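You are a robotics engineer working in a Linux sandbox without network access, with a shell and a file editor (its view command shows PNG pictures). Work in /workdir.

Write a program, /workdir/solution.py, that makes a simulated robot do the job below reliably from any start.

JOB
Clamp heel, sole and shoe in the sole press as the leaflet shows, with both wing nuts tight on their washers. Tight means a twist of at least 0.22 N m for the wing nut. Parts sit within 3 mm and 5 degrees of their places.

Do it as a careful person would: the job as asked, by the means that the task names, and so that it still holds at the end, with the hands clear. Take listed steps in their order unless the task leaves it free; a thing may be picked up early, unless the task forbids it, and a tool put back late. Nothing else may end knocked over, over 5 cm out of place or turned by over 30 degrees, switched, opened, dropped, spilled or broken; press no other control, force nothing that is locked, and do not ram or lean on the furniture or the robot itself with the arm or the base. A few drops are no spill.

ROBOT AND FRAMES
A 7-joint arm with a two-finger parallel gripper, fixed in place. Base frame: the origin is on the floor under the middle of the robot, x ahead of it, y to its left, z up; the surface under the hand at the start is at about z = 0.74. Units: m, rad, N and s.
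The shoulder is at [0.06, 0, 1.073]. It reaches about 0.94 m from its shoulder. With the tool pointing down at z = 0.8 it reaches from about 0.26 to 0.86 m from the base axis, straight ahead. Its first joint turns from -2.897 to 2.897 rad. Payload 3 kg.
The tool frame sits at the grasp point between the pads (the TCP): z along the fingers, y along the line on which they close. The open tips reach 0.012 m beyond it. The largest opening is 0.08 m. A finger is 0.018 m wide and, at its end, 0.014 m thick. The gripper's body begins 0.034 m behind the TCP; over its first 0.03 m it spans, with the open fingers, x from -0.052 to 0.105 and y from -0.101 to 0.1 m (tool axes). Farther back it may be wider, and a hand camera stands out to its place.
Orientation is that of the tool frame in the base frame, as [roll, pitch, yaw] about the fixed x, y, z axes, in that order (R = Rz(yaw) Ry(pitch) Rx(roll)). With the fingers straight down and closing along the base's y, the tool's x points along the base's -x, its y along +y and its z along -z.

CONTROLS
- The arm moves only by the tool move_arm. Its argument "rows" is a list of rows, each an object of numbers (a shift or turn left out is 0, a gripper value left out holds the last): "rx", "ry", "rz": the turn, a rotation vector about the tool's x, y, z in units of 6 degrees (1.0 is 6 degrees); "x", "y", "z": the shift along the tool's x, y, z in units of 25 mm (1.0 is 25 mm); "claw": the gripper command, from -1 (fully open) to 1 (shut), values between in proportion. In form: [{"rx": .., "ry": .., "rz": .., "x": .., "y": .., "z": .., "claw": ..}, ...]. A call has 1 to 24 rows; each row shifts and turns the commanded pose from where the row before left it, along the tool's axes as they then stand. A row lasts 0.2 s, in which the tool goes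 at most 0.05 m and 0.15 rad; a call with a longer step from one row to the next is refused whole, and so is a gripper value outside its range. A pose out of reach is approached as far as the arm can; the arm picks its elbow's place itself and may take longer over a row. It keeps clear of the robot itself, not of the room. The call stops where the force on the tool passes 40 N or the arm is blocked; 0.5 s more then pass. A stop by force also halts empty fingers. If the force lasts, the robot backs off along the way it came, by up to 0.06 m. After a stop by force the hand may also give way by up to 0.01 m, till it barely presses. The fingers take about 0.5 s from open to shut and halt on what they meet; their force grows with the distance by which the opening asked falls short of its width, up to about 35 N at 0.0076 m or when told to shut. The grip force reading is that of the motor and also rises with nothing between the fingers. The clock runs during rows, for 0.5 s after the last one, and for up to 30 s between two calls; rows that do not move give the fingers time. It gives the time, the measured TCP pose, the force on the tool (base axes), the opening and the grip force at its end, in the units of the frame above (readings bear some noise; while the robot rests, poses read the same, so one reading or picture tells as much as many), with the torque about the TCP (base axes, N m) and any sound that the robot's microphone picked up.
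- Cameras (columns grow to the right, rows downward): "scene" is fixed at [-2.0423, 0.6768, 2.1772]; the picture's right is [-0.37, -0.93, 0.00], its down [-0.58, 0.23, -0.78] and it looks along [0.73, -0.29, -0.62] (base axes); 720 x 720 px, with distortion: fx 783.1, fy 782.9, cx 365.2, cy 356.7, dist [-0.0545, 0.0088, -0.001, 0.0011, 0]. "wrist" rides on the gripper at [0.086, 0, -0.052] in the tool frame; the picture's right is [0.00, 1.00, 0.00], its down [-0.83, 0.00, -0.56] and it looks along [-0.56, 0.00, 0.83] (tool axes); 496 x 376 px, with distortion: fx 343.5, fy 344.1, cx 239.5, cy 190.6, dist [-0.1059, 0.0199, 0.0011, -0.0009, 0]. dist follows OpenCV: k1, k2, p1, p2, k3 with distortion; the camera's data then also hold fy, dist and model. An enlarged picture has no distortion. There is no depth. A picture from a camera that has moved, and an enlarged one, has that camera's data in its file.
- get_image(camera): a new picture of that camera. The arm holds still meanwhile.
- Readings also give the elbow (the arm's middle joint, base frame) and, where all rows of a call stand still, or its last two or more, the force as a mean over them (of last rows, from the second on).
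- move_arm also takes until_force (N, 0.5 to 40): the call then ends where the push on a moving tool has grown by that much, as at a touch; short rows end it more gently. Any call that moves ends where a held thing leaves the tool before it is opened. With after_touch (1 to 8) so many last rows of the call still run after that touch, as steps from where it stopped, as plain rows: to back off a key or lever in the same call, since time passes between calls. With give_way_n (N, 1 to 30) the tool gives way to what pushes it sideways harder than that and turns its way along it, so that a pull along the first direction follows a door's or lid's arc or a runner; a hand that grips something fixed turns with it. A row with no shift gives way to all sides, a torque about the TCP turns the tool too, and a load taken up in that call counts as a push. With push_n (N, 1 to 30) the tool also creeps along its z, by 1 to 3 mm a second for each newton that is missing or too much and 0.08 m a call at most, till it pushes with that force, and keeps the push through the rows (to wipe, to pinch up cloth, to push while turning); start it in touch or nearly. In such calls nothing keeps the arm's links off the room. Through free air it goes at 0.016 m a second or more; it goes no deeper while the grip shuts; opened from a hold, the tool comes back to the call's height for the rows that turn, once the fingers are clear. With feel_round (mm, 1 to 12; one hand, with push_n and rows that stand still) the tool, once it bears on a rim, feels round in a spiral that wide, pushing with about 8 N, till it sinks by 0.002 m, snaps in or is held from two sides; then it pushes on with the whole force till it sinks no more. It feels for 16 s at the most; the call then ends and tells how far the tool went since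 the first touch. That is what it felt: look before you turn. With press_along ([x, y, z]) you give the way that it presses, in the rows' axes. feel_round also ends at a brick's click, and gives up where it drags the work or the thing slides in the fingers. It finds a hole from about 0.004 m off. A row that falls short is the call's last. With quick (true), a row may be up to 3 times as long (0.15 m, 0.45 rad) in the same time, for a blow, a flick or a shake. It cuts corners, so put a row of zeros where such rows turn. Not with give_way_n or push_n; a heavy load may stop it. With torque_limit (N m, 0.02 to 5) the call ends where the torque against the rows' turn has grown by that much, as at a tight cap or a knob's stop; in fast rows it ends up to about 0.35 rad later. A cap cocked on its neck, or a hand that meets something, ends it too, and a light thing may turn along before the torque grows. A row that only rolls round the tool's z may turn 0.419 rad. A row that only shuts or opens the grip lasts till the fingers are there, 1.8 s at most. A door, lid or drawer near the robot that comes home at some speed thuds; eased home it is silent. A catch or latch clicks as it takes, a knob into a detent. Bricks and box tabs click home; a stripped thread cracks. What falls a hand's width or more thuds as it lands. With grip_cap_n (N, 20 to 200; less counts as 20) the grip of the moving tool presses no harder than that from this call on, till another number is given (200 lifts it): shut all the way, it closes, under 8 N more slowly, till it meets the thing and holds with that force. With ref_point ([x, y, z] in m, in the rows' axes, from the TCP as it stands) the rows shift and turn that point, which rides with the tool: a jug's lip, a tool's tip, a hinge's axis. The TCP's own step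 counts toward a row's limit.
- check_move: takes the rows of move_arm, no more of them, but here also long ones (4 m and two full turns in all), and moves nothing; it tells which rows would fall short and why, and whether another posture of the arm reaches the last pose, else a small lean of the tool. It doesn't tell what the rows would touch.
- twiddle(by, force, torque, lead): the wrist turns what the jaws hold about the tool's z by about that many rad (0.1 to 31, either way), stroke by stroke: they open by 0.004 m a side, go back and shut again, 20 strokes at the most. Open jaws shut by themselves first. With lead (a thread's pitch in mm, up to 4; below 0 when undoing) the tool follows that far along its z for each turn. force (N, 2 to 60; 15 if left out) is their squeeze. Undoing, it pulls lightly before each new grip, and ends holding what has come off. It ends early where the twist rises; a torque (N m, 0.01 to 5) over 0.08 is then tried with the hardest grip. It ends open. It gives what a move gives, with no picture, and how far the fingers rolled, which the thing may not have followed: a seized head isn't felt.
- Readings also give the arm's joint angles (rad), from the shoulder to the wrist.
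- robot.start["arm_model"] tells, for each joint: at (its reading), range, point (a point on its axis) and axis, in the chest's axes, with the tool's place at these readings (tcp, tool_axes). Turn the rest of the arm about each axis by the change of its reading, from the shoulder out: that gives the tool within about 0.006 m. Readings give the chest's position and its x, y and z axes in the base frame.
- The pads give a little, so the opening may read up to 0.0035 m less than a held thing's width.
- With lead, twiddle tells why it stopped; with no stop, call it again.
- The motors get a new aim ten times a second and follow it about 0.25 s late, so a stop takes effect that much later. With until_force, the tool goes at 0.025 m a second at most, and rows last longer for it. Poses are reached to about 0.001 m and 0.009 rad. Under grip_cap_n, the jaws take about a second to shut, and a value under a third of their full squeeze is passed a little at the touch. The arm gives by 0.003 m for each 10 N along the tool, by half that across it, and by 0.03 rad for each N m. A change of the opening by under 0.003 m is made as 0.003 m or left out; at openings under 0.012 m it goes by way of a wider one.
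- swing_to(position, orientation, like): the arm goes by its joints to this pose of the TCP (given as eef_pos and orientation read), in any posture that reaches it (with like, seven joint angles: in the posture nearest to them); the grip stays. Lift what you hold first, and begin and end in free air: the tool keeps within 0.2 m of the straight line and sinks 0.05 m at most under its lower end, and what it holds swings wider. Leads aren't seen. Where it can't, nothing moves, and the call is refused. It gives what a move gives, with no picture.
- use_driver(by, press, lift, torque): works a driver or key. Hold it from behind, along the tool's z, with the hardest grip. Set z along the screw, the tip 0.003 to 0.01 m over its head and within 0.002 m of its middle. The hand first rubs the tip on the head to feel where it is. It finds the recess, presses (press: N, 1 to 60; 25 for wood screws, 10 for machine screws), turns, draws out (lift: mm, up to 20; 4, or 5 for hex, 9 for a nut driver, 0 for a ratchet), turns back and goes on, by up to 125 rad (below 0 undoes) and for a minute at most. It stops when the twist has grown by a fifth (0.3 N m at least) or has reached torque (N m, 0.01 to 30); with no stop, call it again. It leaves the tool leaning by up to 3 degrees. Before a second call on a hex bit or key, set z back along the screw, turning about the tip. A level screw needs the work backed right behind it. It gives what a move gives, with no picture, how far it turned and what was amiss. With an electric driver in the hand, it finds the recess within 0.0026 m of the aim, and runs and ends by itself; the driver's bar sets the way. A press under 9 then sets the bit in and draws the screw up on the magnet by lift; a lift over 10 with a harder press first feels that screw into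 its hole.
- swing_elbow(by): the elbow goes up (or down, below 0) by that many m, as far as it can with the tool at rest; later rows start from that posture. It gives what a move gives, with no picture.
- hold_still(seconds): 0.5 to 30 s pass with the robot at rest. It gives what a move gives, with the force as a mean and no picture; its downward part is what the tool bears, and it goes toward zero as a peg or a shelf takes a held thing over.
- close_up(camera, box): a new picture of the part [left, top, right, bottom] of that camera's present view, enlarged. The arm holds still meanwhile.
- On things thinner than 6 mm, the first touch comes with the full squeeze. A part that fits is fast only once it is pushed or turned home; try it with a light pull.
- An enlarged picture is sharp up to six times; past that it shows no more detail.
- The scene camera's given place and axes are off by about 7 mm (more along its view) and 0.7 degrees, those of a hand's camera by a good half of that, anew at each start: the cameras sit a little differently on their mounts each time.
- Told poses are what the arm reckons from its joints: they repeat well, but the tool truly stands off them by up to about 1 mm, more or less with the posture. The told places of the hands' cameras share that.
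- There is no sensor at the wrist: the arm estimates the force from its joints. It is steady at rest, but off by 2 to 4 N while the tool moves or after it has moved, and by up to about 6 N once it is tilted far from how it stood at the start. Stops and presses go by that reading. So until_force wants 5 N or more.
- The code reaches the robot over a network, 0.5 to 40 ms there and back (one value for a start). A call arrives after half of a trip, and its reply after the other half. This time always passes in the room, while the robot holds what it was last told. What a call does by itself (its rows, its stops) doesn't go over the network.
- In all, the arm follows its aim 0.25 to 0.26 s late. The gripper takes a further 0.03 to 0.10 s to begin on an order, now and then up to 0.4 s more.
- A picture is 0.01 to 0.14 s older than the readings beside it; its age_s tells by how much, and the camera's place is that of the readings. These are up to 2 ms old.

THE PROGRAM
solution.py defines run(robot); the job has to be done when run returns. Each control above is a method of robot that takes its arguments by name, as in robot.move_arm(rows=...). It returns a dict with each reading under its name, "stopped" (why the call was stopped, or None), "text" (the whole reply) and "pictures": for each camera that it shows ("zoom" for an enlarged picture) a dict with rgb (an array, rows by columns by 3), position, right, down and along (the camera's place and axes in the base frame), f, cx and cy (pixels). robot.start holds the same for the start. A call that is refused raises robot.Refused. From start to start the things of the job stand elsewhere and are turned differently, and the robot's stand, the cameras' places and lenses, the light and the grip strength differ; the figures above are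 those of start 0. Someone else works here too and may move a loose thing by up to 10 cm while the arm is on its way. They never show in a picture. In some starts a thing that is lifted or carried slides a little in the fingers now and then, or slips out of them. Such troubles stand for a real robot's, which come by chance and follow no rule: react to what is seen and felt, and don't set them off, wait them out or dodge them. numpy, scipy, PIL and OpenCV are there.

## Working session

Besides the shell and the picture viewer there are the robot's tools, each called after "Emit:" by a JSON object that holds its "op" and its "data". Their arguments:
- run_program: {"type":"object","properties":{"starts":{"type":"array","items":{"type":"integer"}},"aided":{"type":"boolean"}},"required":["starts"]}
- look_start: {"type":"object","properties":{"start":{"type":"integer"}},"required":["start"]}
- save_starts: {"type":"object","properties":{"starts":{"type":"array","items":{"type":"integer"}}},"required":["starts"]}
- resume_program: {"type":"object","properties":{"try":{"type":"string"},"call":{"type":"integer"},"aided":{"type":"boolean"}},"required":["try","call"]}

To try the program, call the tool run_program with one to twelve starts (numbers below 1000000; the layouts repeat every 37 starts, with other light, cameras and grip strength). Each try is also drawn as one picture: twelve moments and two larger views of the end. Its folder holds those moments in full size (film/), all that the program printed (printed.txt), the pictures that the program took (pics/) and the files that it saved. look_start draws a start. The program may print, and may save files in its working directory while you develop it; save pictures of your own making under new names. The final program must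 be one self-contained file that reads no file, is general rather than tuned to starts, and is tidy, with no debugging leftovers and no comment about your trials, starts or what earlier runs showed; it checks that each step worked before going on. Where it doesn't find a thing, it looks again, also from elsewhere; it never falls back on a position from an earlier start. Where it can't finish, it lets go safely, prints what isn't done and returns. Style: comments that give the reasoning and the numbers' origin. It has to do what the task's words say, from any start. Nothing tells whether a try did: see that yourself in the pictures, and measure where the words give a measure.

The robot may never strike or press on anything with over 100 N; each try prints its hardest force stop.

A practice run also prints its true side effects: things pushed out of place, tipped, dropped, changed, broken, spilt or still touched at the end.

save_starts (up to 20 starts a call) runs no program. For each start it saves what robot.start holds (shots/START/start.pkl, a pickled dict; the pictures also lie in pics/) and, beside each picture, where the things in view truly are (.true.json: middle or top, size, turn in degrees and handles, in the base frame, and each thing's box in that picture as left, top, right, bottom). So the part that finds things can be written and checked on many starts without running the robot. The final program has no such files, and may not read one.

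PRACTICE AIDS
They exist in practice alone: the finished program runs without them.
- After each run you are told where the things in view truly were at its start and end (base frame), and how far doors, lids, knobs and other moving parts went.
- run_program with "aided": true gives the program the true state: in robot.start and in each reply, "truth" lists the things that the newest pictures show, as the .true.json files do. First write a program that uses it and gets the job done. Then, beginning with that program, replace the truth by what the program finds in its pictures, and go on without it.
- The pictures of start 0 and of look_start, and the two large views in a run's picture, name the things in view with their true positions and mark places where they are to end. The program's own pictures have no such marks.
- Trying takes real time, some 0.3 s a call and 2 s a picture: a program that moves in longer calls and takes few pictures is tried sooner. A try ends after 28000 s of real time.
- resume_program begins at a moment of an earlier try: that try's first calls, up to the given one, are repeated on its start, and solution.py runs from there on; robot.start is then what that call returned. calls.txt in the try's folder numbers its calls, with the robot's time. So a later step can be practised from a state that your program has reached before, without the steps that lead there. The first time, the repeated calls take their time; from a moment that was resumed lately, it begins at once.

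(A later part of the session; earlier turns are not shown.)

```bash
cd /workdir && ls && wc -l src/*.py harness.py && cat src/a_geom.py src/b_models.py
```

```text
__pycache__
aid.py
aided_stack.py
c1.py
c2.py
cal28.pkl
cals.pkl
cals2.pkl
col.py
dev.py
dev2.py
dv.py
g1.py
g2.pkl
g2.py
g3.py
g3_0.5_1.pkl
g3_0.5_2.2.pkl
g3_0_1.pkl
g3_0_2.2.pkl
g4.py
g5.py
g6.py
g7.py
g8.py
g9.py
harness.py
lib0.py
m.png
m2.png
mont.py
mount2.pkl
old
pics
runs
shoe2.pkl
shots
show.py
show2.py
solution.py
src
start0
survey_prog.py
t1.py
t2.py
t3.py
t4.py
t5.py
t6.py
tab.py
  195 src/a_geom.py
   96 src/b_models.py
  299 src/c_sight.py
  187 src/d_arm.py
  244 src/e_plan.py
  470 src/f_job.py
   82 harness.py
 1573 total
from collections import namedtuple
from copy import copy
from functools import lru_cache

import cv2
import numpy as np
from scipy.spatial import ConvexHull
from scipy.spatial.transform import Rotation

# ---------------------------------------------------------------- poses and solids

inv = np.linalg.inv
norm = np.linalg.norm


def shift(x=0.0, y=0.0, z=0.0):
    T = np.eye(4)
    T[:3, 3] = x, y, z
    return T


def turn(x=0.0, y=0.0, z=0.0):
    """The pose turned by the rotation vector (x, y, z), in degrees."""
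    T = np.eye(4)
    T[:3, :3] = cv2.Rodrigues(np.radians([x, y, z]))[0]
    return T


def nudge(d):
    """The pose given by three shifts and a rotation vector."""
    return shift(*d[:3]) @ turn(*d[3:6])


def rotvec(T):
    return Rotation.from_matrix(T[:3, :3]).as_rotvec(degrees=True)


def carry(T, points):
    return np.asarray(points, float) @ T[:3, :3].T + T[:3, 3]


def unit(v):
    return v / np.maximum(norm(v, axis=-1, keepdims=True), 1e-12)


def wrap(angle):
    return (angle + 180) % 360 - 180


def yaw_of(T):
    """The turn about the vertical that is left once the tilt of an upright thing is taken out."""
    return np.degrees(np.arctan2(T[1, 0] - T[0, 1], T[0, 0] + T[1, 1]))


def tilt_of(T):
    return np.degrees(np.arccos(np.clip(T[2, 2], -1, 1)))


def upright(T):
    return shift(*T[:3, 3]) @ turn(z=yaw_of(T))


def gap_between(A, B):
    """How far two poses are apart: (mm, degrees)."""
    return norm((A - B)[:3, 3]), norm(rotvec(inv(A) @ B))


class Solid:
    """A convex body, with the colour by which it is sought (None: it only hides and hinders)."""

    def __init__(self, corners, colour=None):
        corners = np.asarray(corners, float)
        hull = ConvexHull(corners)
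        self.colour = colour
        self.corners = corners[hull.vertices]
        self.planes = np.unique(hull.equations.round(6), axis=0)
        ends, normals = [], []
        for i, neighbours in enumerate(hull.neighbors):
            for k, j in enumerate(neighbours):
                if i < j and hull.equations[i, :3] @ hull.equations[j, :3] < 0.99999:
                    ends.append(corners[np.delete(hull.simplices[i], k)])
                    normals.append(hull.equations[[i, j], :3])
        self.ends, self.normals = np.array(ends), np.array(normals)
        self.wire = np.insert(np.vstack([self.corners, self.edge_points(5)[0]]), 3, 1, axis=1).T

    def edge_points(self, spacing):
        """Points along the edges, each with the edge's direction and the normals of its two faces."""
        start, span = self.ends[:, 0], self.ends[:, 1] - self.ends[:, 0]
        counts = np.ceil(norm(span, axis=1) / spacing).astype(int)
        edge = np.repeat(np.arange(len(span)), counts)
        part = (np.arange(len(edge)) - (np.cumsum(counts) - counts)[edge] + 0.5) / counts[edge]
        return start[edge] + span[edge] * part[:, None], unit(span)[edge], self.normals[edge]

    def distance(self, points):
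        """How far the points are outside (never too much; below zero inside)."""
        return (self.planes[:, :3] @ points.T + self.planes[:, 3:]).max(0)

    def hit(self, eye, rays, grow=0.0):
        """The multiple of each ray at which it enters the body; infinite where it misses."""
        rate = self.planes[:, :3] @ rays.T + 1e-12
        t = (grow - self.planes @ np.r_[eye, 1])[:, None] / rate
        enter, leave = np.where(rate < 0, t, 0).max(0), np.where(rate > 0, t, np.inf).min(0)
        return np.where(enter < leave, enter, np.inf)


def box(x0, x1, y0, y1, z0, z1, colour=None):
    return Solid([(x, y, z) for x in (x0, x1) for y in (y0, y1) for z in (z0, z1)], colour)


def prism(outline, z0, z1, colour=None):
    return Solid([(x, y, z) for x, y in outline for z in (z0, z1)], colour)


def ring(x, y, z, radius, count=24):
    a = np.arange(count) * 2 * np.pi / count
    return np.c_[x + radius * np.cos(a), y + radius * np.sin(a), np.full(count, z)]


def turned(x, y, profile, colour=None, count=24):
    """A round body from (radius, height) pairs."""
    return Solid(np.vstack([ring(x, y, z, r, count) for r, z in profile]), colour)


class Shape:
    """Convex solids and marks (lines on them, such as a hole's rim), with points along all edges."""

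    def __init__(self, solids, marks=()):
        self.solids = list(solids)
        self.corners = np.vstack([s.corners for s in self.solids])
        self.middle = (self.corners.min(0) + self.corners.max(0)) / 2
        self.size = np.ptp(self.corners, axis=0).max()
        self.colours = list(dict.fromkeys(s.colour for s in self.solids if s.colour))
        samples = []
        for k, solid in enumerate(self.solids):
            if solid.colour:
                points, along, normals = solid.edge_points(min(3, self.size / 45))
                # Where two solids of one colour join, no edge shows.
                keep = np.ones(len(points), bool)
                for other in self.solids:
                    if other is not solid and other.colour == solid.colour:
                        keep &= other.distance(points) > 0.05
                samples.append((points[keep], along[keep], normals[keep], np.full(keep.sum(), k)))
        for line in marks:
            samples.append((line, unit(np.gradient(line, axis=0)), np.zeros((len(line), 2, 3)), np.full(len(line), -1)))
        if samples:
            self.points, self.along, self.normals, self.owner = map(np.concatenate, zip(*samples))

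    def edges_from(self, eye):
        """The edge points that show from there, and for each the colour that ends at it ("" if none)."""
        facing = np.einsum("pfi,pi->pf", self.normals, unit(eye - self.points))
        contour = facing[:, 0] * facing[:, 1] < 0
        crease = (facing.min(1) > 0.15) & ((self.normals[:, 0] * self.normals[:, 1]).sum(1) < 0.6)
        index = np.flatnonzero(contour | crease | (self.owner < 0))
        owner = self.owner[index]
        colour = np.where(contour[index], np.array([s.colour or "" for s in self.solids])[owner], "")
        shows = np.ones(len(index), bool)
        for k, solid in enumerate(self.solids):
            t = np.where(owner == k, np.inf, solid.hit(eye, self.points[index] - eye, -0.05))
            shows &= t > 1
            colour[(t < np.inf) & (colour == (solid.colour or ""))] = ""
        return index[shows], colour[shows]


class Thing:
    """A shape at a pose in the press frame (None while that isn't known)."""

    def __init__(self, shape, pose=None):
        self.shape, self.pose = shape, pose

    @property
    def middle(self):
        return carry(self.pose, self.shape.middle)


def placed(things):
    """The things' solids in the press frame, as (points on the edges, planes, lowest and highest corner)."""
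    bodies = []
    for thing in things:
        back = inv(thing.pose)
        for solid in thing.shape.solids:
            corners = carry(thing.pose, solid.corners)
            bodies.append((thing.pose @ solid.wire, solid.planes @ back, corners.min(0), corners.max(0)))
    return bodies


def clearance(bodies, others, least=60.0):
    """The smallest gap between two lists of placed solids (never too much), up to least."""
    low, high = np.array([other[2] for other in others]), np.array([other[3] for other in others])
    apart = np.array([np.maximum(low - body[3], body[2] - high).max(1) for body in bodies])
    for i, j in zip(*np.unravel_index(apart.argsort(None), apart.shape)):
        if apart[i, j] >= least:
            break
        gap = min((others[j][1] @ bodies[i][0]).max(0).min(), (bodies[i][1] @ others[j][0]).max(0).min())
        least = min(least, max(gap, apart[i, j]))
    return least
from a_geom import *
# ---------------------------------------------------------------- the shapes of the things
# Sizes are measured in enlarged pictures from several sides. The press frame has its origin on
# the board under the middle of the press, x from HEEL to TOE and z up.

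STUD_X, STUD_TOP = 150.0, 145.0
PLATE_TOP, BENCH_TOP = 14.0, -9.0
STAND_Y, STAND_TOP = -170.0, 56.0
BAR_TOP = 132.8                      # with the bar lying on the shoe
NUT_START, NUT_SEAT = 142.8, 135.2   # a nut's underside when it is first on the stud, and on its washer
PITCH = 1.25                         # of an M8 thread

# The sole's outline as (x, left edge, right edge). Heel and toe pad are cut to the same line.
SOLE_LINE = np.array([
    (-119, 1, -1), (-117.5, 8.6, -8.6), (-114, 16.7, -16.7), (-108, 22.4, -22.6), (-100, 26.6, -26.7),
    (-92, 28.4, -27.9), (-75, 29.4, -28.1), (-64, 29.3, -27.6), (-55, 28.9, -25.8), (-38, 28.4, -22.8),
    (-24, 29.1, -21.4), (-12, 30.1, -20.8), (0, 32.7, -23.1), (12, 36.2, -27.6), (19, 37.6, -30.5),
    (34, 40.0, -37.8), (45, 40.6, -40.1), (60, 39.0, -40.5), (73, 36.1, -39.8), (86, 30.8, -36.1),
    (99, 24.0, -30.6), (110, 17.1, -24.1), (116, 12.0, -18.8), (119, 6.8, -13.2)])


def sole_outline(x0, x1):
    part = SOLE_LINE[(SOLE_LINE[:, 0] >= x0) & (SOLE_LINE[:, 0] <= x1)]
    return np.vstack([part[:, [0, 2]], part[::-1, :2]])


def arches(*sections):
    """Points on the shoe's rounded cross-sections, each given as (x, left edge, right edge, height)."""
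    return [(x, (left + right) / 2 + side * wide * (left - right) / 2, high * height)
            for x, left, right, height in sections for side in (-1, 1)
            for wide, high in ((1, 0), (0.98, 0.25), (0.88, 0.5), (0.66, 0.76), (0.25, 0.98))]


PINS = [(-114.5, 22.7), (-114.5, -22.7), (-59.3, 33.3), (-58.8, -30.5),
        (45.6, 45.0), (45.1, -43.5), (109.4, 23.0), (109.2, -28.6)]
PRESS = Shape(
    [box(-169.6, 169.6, -59.7, 59.7, 2.5, PLATE_TOP - 0.3, "green"), prism(sole_outline(19, 119), 14, 30, "red"),
     box(-54, -50, -17, 17, 14, 22)]
    + [turned(x, y, [(3, 14), (3, 41), (1.1, 49)], "grey", 12) for x, y in PINS]
    + [turned(x, 0, [(7.5, 14), (7.5, 19)], count=12) for x in (-STUD_X, STUD_X)]
    + [turned(x, 0, [(4, 14), (4, STUD_TOP - 1.7), (3, STUD_TOP)], "grey") for x in (-STUD_X, STUD_X)])
BOARD = Shape(
    [box(-420, 420, -220, 100, BENCH_TOP, 0), box(-700, 580, -252, 500, -50, BENCH_TOP)]
    + [box(x - 8, x + 8, STAND_Y - 25, STAND_Y + 25, 0, STAND_TOP, "tan") for x in (-125, 125)]
    + [box(-390, -340, y - 5, y + 5, 0, 8, "tan") for y in (10, -130)]   # rests for the sole,
    + [box(238, 282, y - 5, y + 5, 0, 8, "tan") for y in (27.5, -7.5)]   # the heel
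    + [box(341, 349, y - 20, y + 20, 0, 8, "tan") for y in (10, -50)])   # and the washers
# The hand stays off the trays beside the board, the shelves past the bench and the robot's own column.
KEEP_OUT = Shape([box(-700, -515, -245, 200, BENCH_TOP, 50), box(630, 700, -400, 400, -50, 600)])
COLUMN = Shape([turned(0, 0, [(105, -350), (105, 80)], count=12)])
LEAFLET = Shape([Solid([(x, y + back, z) for x in (-210, 210) for y, z in ((-96, 0), (38, 265))
                        for back in (0, 3)], "grey")])

HEEL = Shape(prism(sole_outline(-119, -55) + [87, 0], *layer) for layer in ((15.7, 16, "brown"), (0, 15.7, "tan")))
SOLE = Shape([prism(sole_outline(a, b), 0, 6, "tan") for a, b in
              ((-119, -55), (-55, -38), (-38, -12), (-12, 0), (0, 19), (19, 119))])
# The yellow last shows above the shoe's collar, given as (x, middle, half width, height).
COLLAR = [(-110.2, 0, 2.9, 52), (-107, 0.2, 8.6, 50.6), (-98, 0, 14.7, 50), (-88, 0.2, 16.5, 48.7),
          (-72, 0.5, 17.9, 46.7), (-52, 1.1, 17.9, 44.3), (-35, 2.7, 15.7, 47.3), (-19.3, 3.8, 12.5, 54.2),
          (-14, 4.3, 3.4, 65.5), (-94, 0, 5, 68), (-24, 3.8, 4, 69)]
SHOE = Shape(
    [Solid([(x, y + side * half, z) for x, y, half, z in COLLAR for side in (-1, 1)], "yellow"),
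     Solid(arches((-114, 6, -6, 40), (-108, 16, -16, 43), (-96, 23, -23, 43), (-75, 25, -24, 43), (-12, 26, -17, 43))),
     Solid(arches((-12, 26, -17, 62), (15, 32, -25, 50))),
     Solid(arches((15, 32, -25, 49), (35, 35.5, -34, 42), (55, 35.5, -36, 37), (75, 31, -35, 33),
                  (95, 22, -27, 27), (108, 13, -19, 20), (113, 5, -11, 13)))],
    [ring(-68, 0, 70, 4.7)])
BAR = Shape([prism([(sx * x, sy * y) for sx in (-1, 1) for sy in (-1, 1) for x, y in ((168, 13), (165, 16))],
                   0, 18, "tan"),
             box(-84.5, -38.5, -13, 13, -8, 0, "red"),
             box(58.5, 80.5, -14, 14, -43, 0, "tan"), box(58.5, 80.5, -14, 14, -49, -43, "red")],
            [ring(x, 0, 18, 5) for x in (-STUD_X, STUD_X)])
WASHER = Shape([turned(0, 0, [(13, 0), (13, 2.4)], "grey", 32)], [ring(0, 0, 2.4, 4.5, 48)])
WING = [(6.3, 2.2), (16, 6), (21, 14), (19.8, 22), (13.2, 22.8), (6.5, 11.6)]
NUT = Shape([turned(0, 0, [(8.5, 0), (8.5, 11)], "brass")]
            + [Solid([(side * x, y, z) for x, z in WING for y in (-1.7, 1.7)], "brass") for side in (-1, 1)],
            [ring(0, 0, 11, 4.25), ring(0, 0, 0, 4.25)])


@lru_cache(None)
def fingers(opening):
    """The fingers in the tool frame. They flare outward from the pads toward the hand."""
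    pad = [(9, 0, 12), (9, 14, 12), (9, 0, -8), (9, 15, -8)]
    shank = [(9, 2, -8), (9, 15, -8), (10.5, 10, -37), (10.5, 27, -37)]
    return Shape(Solid([(end * x, side * (opening / 2 + y), z) for x, y, z in piece for end in (-1, 1)], "grey")
                 for side in (-1, 1) for piece in (pad, shank))


# The hand: its body, the box on its back, the camera with its strut, and the arm's last link.
HAND = Shape([Solid([(end * x, side * y, z) for x, y, z in ((14, 93, -33.5), (18, 101, -42), (20, 102, -100))
                     for end in (-1, 1) for side in (-1, 1)]),
              box(-53, 0, -18, 18, -95, -44),
              Solid([(x, y, z) for x, z in ((67, -68), (88, -46), (112, -62), (98, -90)) for y in (-18, 18)]),
              Solid([(x, y, z) for x, z in ((0, -88), (80, -62), (90, -85), (0, -110)) for y in (-7, 7)]),
              box(-37, 37, -100, 100, -145, -92), turned(0, 0, [(46, -85), (58, -270)], count=12)])
WRIST = Shape([turned(0, 0, [(45, -70), (75, -30), (75, 30), (45, 70)], count=10)])   # round the sixth joint
```

```bash
cd /workdir && cat src/c_sight.py src/d_arm.py
```

```text
from b_models import *
# ---------------------------------------------------------------- seeing

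# With the board scaled to BOARD_COLOUR, each material keeps to one curve from shade to light:
# red minus green and green minus blue at these levels of green, then the range of green.
BOARD_COLOUR = np.array([146.0, 131, 105])
LEVELS = (0, 20, 50, 100, 170)
COLOURS = {
    "wood": ((0, 7, 12, 14.5, 15), (0, 9, 16, 24, 28), (0, 300)),
    "tan": ((0, 17, 26, 30, 27), (0, 14, 26, 38, 50), (15, 300)),
    "brass": ((3, 14, 20, 25, 25), (0, 17, 37, 65, 85), (8, 300)),
    "yellow": ((0, 3, 7, 11, 13), (0, 17, 40, 70, 85), (70, 300)),
    "brown": ((4, 15, 15, 14, 14), (0, 7, 6, 5, 5), (5, 70)),
    "red": ((25, 50, 74, 90, 90), (0, 9, 15, 20, 20), (0, 130)),
    "green": ((0, -5, -9, -11, -10), (0, 1, 2, 2, 2), (15, 170)),
    "grey": ((0, 1, 1, 1, 0), (0, 0, 0, 0, -2), (0, 300)),
}
NAMES = list(COLOURS)


def colour_gain(pictures):
    """The factors that bring the light wood in the pictures to BOARD_COLOUR."""
    pixels = np.vstack([rgb[::4, ::4].reshape(-1, 3) for rgb in pictures]) + 1.0
    red, blue = pixels[:, 0] / pixels[:, 1], pixels[:, 2] / pixels[:, 1]
    wood = pixels[(red > 1.02) & (red < 1.3) & (blue > 0.66) & (blue < 0.92)]
    if len(wood) < 100:
        return np.ones(3)
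    return BOARD_COLOUR / np.median(wood[wood[:, 1] >= np.percentile(wood[:, 1], 30)], axis=0)


def pick_up(image, places):
    """The image's values at places (..., 2) between the pixels."""
    flat = places.reshape(-1, 1, 2).astype(np.float32)
    values = [cv2.remap(image, flat[i:i + 30000], None, cv2.INTER_LINEAR, borderMode=cv2.BORDER_REPLICATE)
              for i in range(0, len(flat), 30000)]
    return np.concatenate(values or [[]]).reshape(places.shape[:-1] + image.shape[2:])


class View:
    """An undistorted picture of the hand camera, with the poses of camera and tool in the press frame."""

    def __init__(self, picture, tool, mount, opening, gain):
        self.rgb, self.f = picture["rgb"], picture["f"]
        self.centre = np.array([picture["cx"], picture["cy"]]) - 0.5
        self.size = np.array(self.rgb.shape[1::-1])
        self.tool, self.camera, self.opening = tool, tool @ mount, opening
        self.balance(gain)

    def balance(self, gain):
        """Works out for each pixel how likely each material is."""
        self.image = cv2.GaussianBlur((self.rgb * gain).astype(np.float32), (0, 0), 0.8)
        smooth = cv2.GaussianBlur(self.image, (0, 0), 0.7)
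        smooth[(self.rgb.min(2) > 200) & (np.ptp(self.rgb, axis=2) < 22)] = 220   # glaring white has no cast left
        red, green, blue = cv2.split(smooth)
        odds = []
        for warm, yellow, (darkest, lightest) in COLOURS.values():
            warm, yellow = np.interp(green, LEVELS, warm), np.interp(green, LEVELS, yellow)
            expected = np.minimum(green + warm, 255 * gain[0])   # red is the first to be overexposed
            misfit = ((red - expected) / (2.5 + 0.1 * abs(warm))) ** 2 \
                + ((green - blue - yellow) / (3 + 0.12 * abs(yellow))) ** 2 \
                + ((green - np.clip(green, darkest, lightest)) / 6) ** 2
            odds.append((1 + misfit / 6) ** -6 / (1 + 0.02 * abs(warm) + 0.02 * abs(yellow)))
        self.share = dict(zip(NAMES, (odds / (sum(odds) + 1e-4)).astype(np.float32)))

    def project(self, points):
        """Pixel places and depths of points in the press frame."""
        seen = carry(inv(self.camera), points)
        return seen[..., :2] / np.maximum(seen[..., 2:], 1) * self.f + self.centre, seen[..., 2]

    def rays(self, places):
        ahead = np.concatenate([(places - self.centre) / self.f, np.ones_like(places[..., :1])], -1)
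        return ahead @ self.camera[:3, :3].T

    def paint(self, things, grow=0.0):
        """Depth and colour number of the things at every second pixel."""
        pixels = np.dstack(np.meshgrid(*(np.arange(0.0, n, 2) for n in self.size)))
        depth, colour = np.full(pixels.shape[:2], 1e6, np.float32), np.full(pixels.shape[:2], -1)
        for thing in things:
            eye = carry(inv(thing.pose), self.camera[:3, 3])
            for solid in thing.shape.solids:
                places, far = self.project(carry(thing.pose, solid.corners))
                margin = 2 + 2 * grow * self.f / max(far.min(), 1) + 1e6 * (far.min() < 1)
                (u0, v0), (u1, v1) = np.clip([places.min(0) - margin, places.max(0) + margin], 0, 2000).astype(int) // 2
                patch = np.s_[v0:v1, u0:u1]
                if depth[patch].size:
                    rays = self.rays(pixels[patch].reshape(-1, 2)) @ thing.pose[:3, :3]
                    met = solid.hit(eye, rays, grow).reshape(depth[patch].shape)
                    colour[patch][met < depth[patch]] = NAMES.index(solid.colour) if solid.colour else -1
                    depth[patch] = np.minimum(depth[patch], met)
        return depth, colour

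    def expect(self, things, slack=1.5):
        """Notes where the fingers and known things hide the view, and whose colour they account for."""
        depth, colour = self.paint(things, 0.5)
        hand = self.paint([Thing(fingers(round(self.opening)), self.tool)], slack)[0]
        colour[hand < depth] = NAMES.index("grey")
        self.depth = cv2.erode(np.minimum(depth, hand), np.ones((3, 3)))
        self.taken = {name: cv2.dilate(np.float32(colour == k), np.ones((3, 3))) for k, name in enumerate(NAMES)}

    def shows(self, points):
        """Pixel places and depths of points, and whether each is in the picture and not hidden."""
        places, depth = self.project(points)
        inside = (places > 3).all(-1) & (places < self.size - 4).all(-1) & (depth > 20)
        u, v = np.moveaxis(np.clip(places, 0, self.size - 2).round().astype(int) // 2, -1, 0)
        return places, depth, inside & (depth < self.depth[v, u] + 3 + 4 * depth / self.f)

    def match(self, shape, pose, reach, by_colour):
        """Seeks the shape's edges up to reach mm to either side of where the pose puts them.

        Gives the edge points, the directions of search, the distances found and their weights. By
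        colour only the outline is sought, which is sure from afar; else every edge, which is exact."""
        index, colour = shape.edges_from(carry(inv(pose), self.camera[:3, 3]))
        points = carry(pose, shape.points[index])
        places, depth, keep = self.shows(points)
        keep &= (colour != "") | (not by_colour)
        if not keep.any():
            return np.zeros((0, 3)), np.zeros((0, 3)), np.zeros(0), np.zeros(0)
        index, colour, points, places, depth = index[keep], colour[keep], points[keep], places[keep], depth[keep]
        out = unit(np.cross(points - self.camera[:3, 3], shape.along[index] @ pose[:3, :3].T))
        out[(out * (shape.normals[index].sum(1) @ pose[:3, :3].T)).sum(1) < 0] *= -1
        across = (out @ self.camera[:3, :3])[:, :2]
        scale, across = norm(across, axis=1) * depth / self.f, unit(across)
        span = max(2.0, reach / np.median(scale))
        pace = max(0.5, span / 16)
        half = 5 if by_colour else 1
        steps = np.arange(-np.ceil(span / pace) - half - 1, np.ceil(span / pace) + half + 2) * pace
        lines = places[:, None] + across[:, None] * steps[:, None]
        if by_colour:
            values = np.zeros(lines.shape[:2])
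            for name in set(colour):
                own = lines[colour == name]
                values[colour == name] = pick_up(self.share[name], own) * (pick_up(self.taken[name], own) < 0.5)
            sums = np.cumsum(values, 1) - values / 2
            change = (2 * sums[:, half:-half] - sums[:, :-2 * half] - sums[:, 2 * half:]) / half / 0.6
        else:
            aside = across[:, None, ::-1] * [1.5, -1.5]
            values = sum(pick_up(self.image, lines + k * aside) for k in (-1, 0, 1)) / 3
            change = norm(values[:, 2:] - values[:, :-2], axis=2) / 8
        steps = steps[half + 1:-half - 1]
        before, here, after = change[:, :-2], change[:, 1:-1], change[:, 2:]
        peaks = here * ((here > before) & (here >= after))
        best = np.arange(len(points)), (peaks * np.exp(-0.8 * (steps / span) ** 2)).argmax(1)
        fine = (before - after)[best] / np.minimum((before - 2 * here + after)[best], -1e-6) / 2
        found = (steps[best[1]] + np.clip(fine, -1, 1) * pace) * scale
        return points, out, found, np.clip(1.4 * peaks[best] - 0.4, 0, 1)


def motion(axes, lever):
    """Turns small shifts and turns (degrees) on given axes into those of a point lever away from them."""
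    return np.block([[axes, np.radians(np.cross(axes.T, lever).T)], [np.zeros((3, 3)), axes]])


FREE = (30, 30, 30, 20, 20, 20)      # how far a fit may go: mm along x, y, z, then degrees about them
STANDING = (30, 30, 3, 0, 0, 20)


def fit(shape, pose, views, spread, reach, mount_spread=(0,) * 6, about=None):
    """Fits a pose that is up to reach mm off to the views. The spread counts on the axes of about, if
    given. With mount_spread it also corrects the camera's place on the hand, in all views alike."""
    rounds = [(r, True) for r in np.geomspace(reach, 2.5, int(2 + reach ** 0.5)) if reach > 2] \
        + [(1.6, False), (1.2, False), (0.8, False), (0.8, False)]
    spread, gone = np.r_[spread, mount_spread], np.zeros(12)
    jitter = np.diag([0.25] * 3 + [0.04] * 3) ** 2   # what each view's own pose is off by
    for reach, by_colour in rounds:
        middle = carry(pose, shape.middle)
        axes = shift(*middle) if about is None else about
        own = motion(axes[:3, :3], middle - axes[:3, 3])
        matches = [view.match(shape, pose, reach, by_colour) for view in views]
        step = np.zeros(12)
        for _ in range(4):
            stiffness, pull = np.eye(12), -gone
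            for view, (points, out, found, weight) in zip(views, matches):
                link = np.c_[own, -motion(view.camera[:3, :3], middle - view.camera[:3, 3])] * spread
                slope = np.c_[out, np.radians(np.cross(points - middle, out))]
                miss = found - slope @ link @ step
                weight = weight / (1 + (miss / (0.1 + reach / 3)) ** 2) / (0.5 + reach / 3) ** 2
                H, g = slope.T * weight @ slope, slope.T @ (weight * found)
                soften = link.T @ inv(np.eye(6) + H @ jitter)
                stiffness, pull = stiffness + soften @ H @ link, pull + soften @ g
            step = np.linalg.solve(stiffness, pull)
        gone = gone + step
        pose = axes @ nudge((step * spread)[:6]) @ inv(axes) @ pose
        for view in views:
            view.camera = view.camera @ nudge((step * spread)[6:])
    return pose


def agreement(shape, pose, views):
    """From 0 to 1: how well colours fill the shape and end at its outline, and edges lie on its edges."""
    filled = area = met = sought = 0.0
    for view in views:
        depth, colour = view.paint([Thing(shape, pose)])
        scale = np.median(depth[depth < 1e6]) / view.f if depth.min() < 1e6 else 1
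        band = 2 * int(min(shape.size / 5, 15) / scale / 2) + 1
        around = (cv2.dilate(np.uint8(colour >= 0), np.ones((band, band))) > 0) & (depth == 1e6)
        for name in shape.colours:
            share, own = view.share[name][::2, ::2], (colour == NAMES.index(name)) & (depth < view.depth + 3)
            filled += share[own].sum() * scale ** 2
            area += (own.sum() + share[around & (view.taken[name] == 0)].sum()) * scale ** 2
        found, weight = view.match(shape, pose, 2, False)[2:]
        met += (np.sqrt(weight) * (abs(found) < 0.45 + 0.6 * scale)).sum()
        sought += len(found)
    return np.sqrt(filled / (area + 1) * met / (sought + 5))


def footprint(shape, rest):
    """Points just under the top of a resting shape, by colour, and points beside it; from its middle."""
    place = rest @ shift(*-shape.middle)
    corners = carry(place, shape.corners)
    border = min(shape.size / 8, 10)
    low, high = corners.min(0) - 2 * border, corners.max(0) + 2 * border
    cell = np.sqrt(np.prod((high - low)[:2]) / 900)
    grid = np.mgrid[low[0]:high[0]:cell, low[1]:high[1]:cell, 0:1].reshape(3, -1).T
    eye = np.array([0, 0, 1e5])
    hits = np.array([s.hit(carry(inv(place), eye), (grid - eye) @ rest[:3, :3]) for s in shape.solids])
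    inside = hits.min(0) < np.inf
    tops = eye + (grid - eye)[inside] * hits.min(0)[inside, None] - [0, 0, 1.5]
    colour = np.array([s.colour or "" for s in shape.solids])[hits.argmin(0)[inside]]
    main = tops[colour == shape.colours[0]]
    away = norm(grid[:, None, :2] - main[:, :2], axis=2)
    beside = np.c_[grid[:, :2], main[away.argmin(1), 2]][abs(away.min(1) - 1.3 * border) < cell]
    groups = [(name, tops[colour == name], weight) for name, weight in zip(shape.colours, (1, 0.3))]
    return [(name, points[::1 + len(points) // 40], weight)
            for name, points, weight in groups + [(shape.colours[0], beside, -0.8)] if len(points)]


def presence(views, name, points):
    """How surely a colour is at points in space: its least share in the views that show them."""
    least = np.full(points.shape[:-1], 2.0)
    for view in views:
        places, _, shown = view.shows(points)
        share = view.share[name].copy()
        share[cv2.resize(view.taken[name], share.shape[::-1]) > 0] *= 0.4
        least[shown] = np.minimum(least[shown], pick_up(share, places[shown]))
    return np.where(least > 1, 0.3, least)


def guesses(shape, rests, views, low, high, floor, count=6):
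    """Likely poses within a box: many are thrown over the shape's colour, and the best are varied."""
    chance, name, seeds = np.random.default_rng(0), shape.colours[0], []
    for view in views:
        mask = (view.share[name][::2, ::2] > 0.5) & (view.taken[name] == 0)
        if mask.any():
            # A patch counts no more than the shape could cover, so that large ones don't take all throws.
            eye, patch = view.camera[:3, 3], cv2.connectedComponents(np.uint8(mask))[1][mask]
            odds = 1 / np.maximum(np.bincount(patch)[patch], 0.1 * (shape.size * view.f / eye[2]) ** 2)
            rays = view.rays(chance.choice(np.argwhere(mask)[:, ::-1] * 2.0, 4000, p=odds / odds.sum()))
            seeds.append(eye + rays * ((chance.uniform(low[2], high[2], 4000) - eye[2]) / rays[:, 2])[:, None])
    seeds = np.vstack(seeds + [np.zeros((0, 3))])
    seeds = seeds[((seeds > low) & (seeds < high)).all(1)]
    seeds = seeds[presence(views, name, seeds) > 0.35]
    found = []
    for rest in rests * (len(seeds) > 0):
        groups = footprint(shape, rest)
        turns = Rotation.from_euler("z", chance.uniform(0, 360, (3000, 1)), degrees=True)
        places = chance.choice(seeds, 3000) - turns.apply(chance.choice(groups[0][1], 3000))
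        loose = np.ones(6)
        if floor is not None:
            places[:, 2], loose[2:5] = floor + shape.middle[2], 0
        for width in (1, 0.7, 0.5, 0.3, 0.2, 0):
            axes = turns.as_matrix().swapaxes(1, 2)
            score = sum(weight * presence(views, colour, places[:, None] + points @ axes).mean(1)
                        for colour, points, weight in groups)
            ends = places[:, None] + np.array([[0.5, 0, 0], [-0.5, 0, 0]]) * shape.size @ axes
            best, left = [], score.copy()
            for _ in range(count + 6):   # the best ones that differ from each other
                best.append(left.argmax())
                left[norm(ends - ends[best[-1]], axis=2).max(1) < shape.size / 4] = -9
            if width:
                again = np.repeat(best, 60)
                vary = chance.normal(size=(len(again), 6)) * width * loose
                vary[::60] = 0
                places = places[again] + vary[:, :3] * (2 + shape.size / 25)
                turns = Rotation.from_rotvec(vary[:, 3:] * [3, 3, 10], degrees=True) * turns[again]
        for i in best:
            pose = shift(*places[i]) @ turn(*turns[i].as_rotvec(degrees=True)) @ rest @ shift(*-shape.middle)
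            found.append((score[i], pose))
    found.sort(key=lambda entry: -entry[0])
    return [pose for score, pose in found[:count] if score > 0.3]


def best_of(shape, poses, views):
    """The pose that agrees best, as (agreement, pose)."""
    return max(((agreement(shape, pose, views), pose) for pose in poses), key=lambda entry: entry[0],
               default=(0.0, None))


def recognise(shape, rests, views, low, high, floor=None, hints=()):
    """Finds a shape within a box, as (agreement, pose). With floor, it stands upright at that height.
    Hints are poses to try besides the guesses."""
    reach, spread = min(12, shape.size / 7), FREE if floor is None else STANDING
    poses = [fit(shape, pose, views, spread, reach) for pose in guesses(shape, rests, views, low, high, floor)]
    poses += [fit(shape, pose, views, spread, far) for pose in hints for far in (2, reach)]
    pose = best_of(shape, poses, views)[1]
    if pose is None:
        return 0.0, None
    # Most of the parts look much alike when turned end for end.
    twin = pose @ shift(*shape.middle) @ turn(z=180) @ shift(*-shape.middle)
    return best_of(shape, [pose, fit(shape, pose, views, spread, 2), fit(shape, twin, views, spread, reach)], views)
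from a_geom import *
# ---------------------------------------------------------------- the arm

DOWN = np.diag([-1.0, 1, -1, 1])
# The hand camera's nominal place and axes in the tool frame, from the robot's description.
CAMERA = shift(86, 0, -52) @ turn(y=-34.2) @ turn(z=90)


def tool_at(x, y, z, heading):
    """Fingers straight down; heading is the way in which the camera then looks."""
    return shift(x, y, z) @ turn(z=heading) @ DOWN


def heading_of(T):
    return yaw_of(T @ DOWN)


def lean_of(T):
    return rotvec(T @ DOWN @ turn(z=-heading_of(T)))


class Arm:
    """Moves the tool to poses given in a work frame (at first the base, later the press)."""

    def __init__(self, robot):
        self.robot = robot
        self.frame = np.eye(4)
        model = robot.start["arm_model"]
        chest = np.eye(4)
        chest[:3, :3] = np.transpose(robot.start["chest axes"])
        chest[:3, 3] = np.multiply(robot.start["chest position"], 1000)
        self.rest = np.array(model["at"])
        self.range = np.array(model["range"])
        self.pivots = carry(chest, np.multiply(model["point"], 1000))
        self.axes = unit(np.array(model["axis"]) @ chest[:3, :3].T)
        self.take(robot.start)
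        self.rest_tool = self.told.copy()
        self.aim = self.told.copy()

    def take(self, reply):
        self.reply = reply
        self.told = shift(*np.multiply(reply["eef_pos"], 1000))
        self.told[:3, :3] = Rotation.from_euler("xyz", reply["orientation"]).as_matrix()
        self.torque = reply["moment"][2]
        self.opening = reply["opening"] * 1000

    @property
    def pose(self):
        """Where the tool is by its readings."""
        return inv(self.frame) @ self.told

    @property
    def target(self):
        """Where the tool was last sent; rows count from there."""
        return inv(self.frame) @ self.aim

    @property
    def shoulder(self):
        return carry(inv(self.frame), self.pivots[1])

    def bearing(self, place):
        """The direction from the shoulder to a place."""
        d = np.asarray(place)[:2] - self.shoulder[:2]
        return np.degrees(np.arctan2(d[1], d[0]))

    def twist(self, T):
        """The heading as counted from the bearing. The last joint allows -119 to 209 degrees."""
        return wrap(heading_of(T) - self.bearing(T[:3, 3]) - 45) + 45

    def brought_to(self, T, place):
        """The pose T at another place, with the wrist twisted as before."""
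        return shift(*place) @ turn(z=self.bearing(place) - self.bearing(T[:3, 3])) @ shift(*-T[:3, 3]) @ T

    def chain(self, angles):
        """The tool's pose, and each joint's pivot and axis, in the base frame."""
        T, pivots, axes = np.eye(4), [], []
        for pivot, axis, angle in zip(self.pivots, self.axes, angles - self.rest):
            pivots.append(carry(T, pivot))
            axes.append(T[:3, :3] @ axis)
            joint = turn(*np.degrees(axis * angle))
            joint[:3, 3] = pivot - joint[:3, :3] @ pivot
            T = T @ joint
        return T @ self.rest_tool, np.array(pivots), np.array(axes)

    def posture(self, T):
        """Joint angles for a pose, with no joint near its end, or None. The elbow is up, but close to
        the base it has to go out to one side."""
        if not -108 < self.twist(T) < 198:
            return None
        goal = self.frame @ T
        wrist = carry(goal, [0, 0, -207]) - self.pivots[0]
        swing, roll = np.arctan2(wrist[1], wrist[0]), -np.radians(self.twist(T))
        angles = self.solve(goal, [swing, 0.3, 0, 1.9, 0, 0.9, roll], 0.5)
        if angles is None and norm(wrist) < 330:
            angles = self.solve(goal, [swing + 0.9, -0.7, -1.1, 2.9, -1, 0.8, roll + 0.6], 1.2)
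        return angles

    def solve(self, goal, angles, elbow_out):
        low, high = self.range[:, 0] + 0.1, self.range[:, 1] - 0.1
        low[1:5] = -1.35, -elbow_out, 0.7, -1.6   # the arm is fully stretched at 0.47 rad, and clumsy near that
        high[2:5] = elbow_out, 3.02, 1.6
        angles = np.array(angles)
        for _ in range(30):
            now, pivots, axes = self.chain(angles)
            error = np.r_[(goal - now)[:3, 3] / 300, np.radians(rotvec(goal @ inv(now)))]
            if norm(error) < 0.002:
                return angles
            J = np.c_[np.cross(axes, now[:3, 3] - pivots) / 300, axes].T
            free = np.array([1, 1, 0.3, 1, 1, 1, 1])
            for _ in range(2):
                step = (J * free).T @ np.linalg.solve(J * free @ J.T + 1e-3 * np.eye(6), error)
                free = free * ~((angles <= low) & (step < 0) | (angles >= high) & (step > 0))
            angles = np.clip(angles + step * min(1, 0.5 / max(norm(step), 1e-9)), low, high)
        return None

    def reaches(self, *poses):
        return all(self.posture(T) is not None for T in poses)

    def between(self, A, B, pace, spin=8.0):
        """Poses from A to B, a row apart, turning the way round that the wrist allows."""
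        sweep = self.twist(B) - self.twist(A) + wrap(self.bearing(B[:3, 3]) - self.bearing(A[:3, 3]))
        heading, lean, way = heading_of(A), lean_of(A), (B - A)[:3, 3]
        tip = lean_of(B) - lean
        count = max(1, int(np.ceil(norm(way) / pace)), int(np.ceil((abs(sweep) + norm(tip)) / spin)))
        return [shift(*(A[:3, 3] + t * way)) @ turn(*(lean + t * tip)) @ turn(z=heading + t * sweep) @ DOWN
                for t in np.arange(1, count + 1) / count]

    def follow(self, path, **options):
        """Runs a list of poses as rows. False if the robot stopped before the end."""
        for first in range(0, len(path), 24):
            rows, before = [], self.target
            for T in path[first:first + 24]:
                step = inv(before) @ T
                values = np.r_[step[:3, 3] / 25, rotvec(step) / 6].round(6).tolist()
                rows.append(dict(zip(("x", "y", "z", "rx", "ry", "rz"), values)))
                before = T
            self.take(self.robot.move_arm(rows=rows, **options))
            if self.reply["stopped"]:
                self.aim = self.told.copy()
                return False
            self.aim = self.frame @ before
        return True

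    def move(self, *poses, pace=45.0, settle=0, **options):
        """Goes through the poses on straight lines, pace mm to a row."""
        path = [self.target]
        for T in poses:
            path += self.between(path[-1], T, pace)
        done = self.follow(path[1:] + path[-1:] * settle, **options)
        # Rows are relative, so the idea of the aim is drawn toward the readings to keep it from drifting.
        error = inv(self.aim) @ self.told
        near = norm(error[:3, 3]) < 4
        self.aim = self.aim @ nudge(np.r_[error[:3, 3], rotvec(error)] * (0.25 if near else 1))
        return done and near

    def trim(self, T):
        """Takes out what a move has left between the readings and the pose T."""
        for _ in range(3):
            off, askew = gap_between(self.pose, T)
            if off > 0.25 or askew > 0.1:
                self.aim = self.told.copy()
                self.follow(self.between(self.pose, T, 10) + [T])
        self.aim = self.told.copy()

    def jaws(self, *widths):
        self.take(self.robot.move_arm(rows=[{"claw": float(np.clip(1 - w / 40, -1, 1))} for w in widths]))

    def feel(self, width):
        """Presses down lightly and feels round for a hole."""
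        down = -self.told[2, :3]
        self.take(self.robot.move_arm(rows=[{}] * 4, push_n=8, feel_round=width, press_along=down.tolist()))
        self.aim = self.told.copy()

    def roll(self, angle, pace, **options):
        """Turns the tool about its own axis (clockwise from above), pace degrees to a row."""
        count = int(np.ceil(abs(angle) / pace))
        done = self.follow([self.target @ turn(z=a) for a in np.linspace(0, angle, count + 1)[1:]], **options)
        self.aim = self.told.copy()
        return done

    def raise_elbow(self):
        """The elbow wanders off to one side while the wrist rolls, and that uses up the wrist's range."""
        angles = self.posture(self.target)
        if angles is not None and abs(angles[2]) < 0.5 and abs(angles - self.reply["joint angles"]).max() > 0.7:
            orientation = Rotation.from_matrix(self.aim[:3, :3]).as_euler("xyz")
            self.take(self.robot.swing_to(position=(self.aim[:3, 3] / 1000).tolist(),
                                          orientation=orientation.tolist(), like=angles.tolist()))
```

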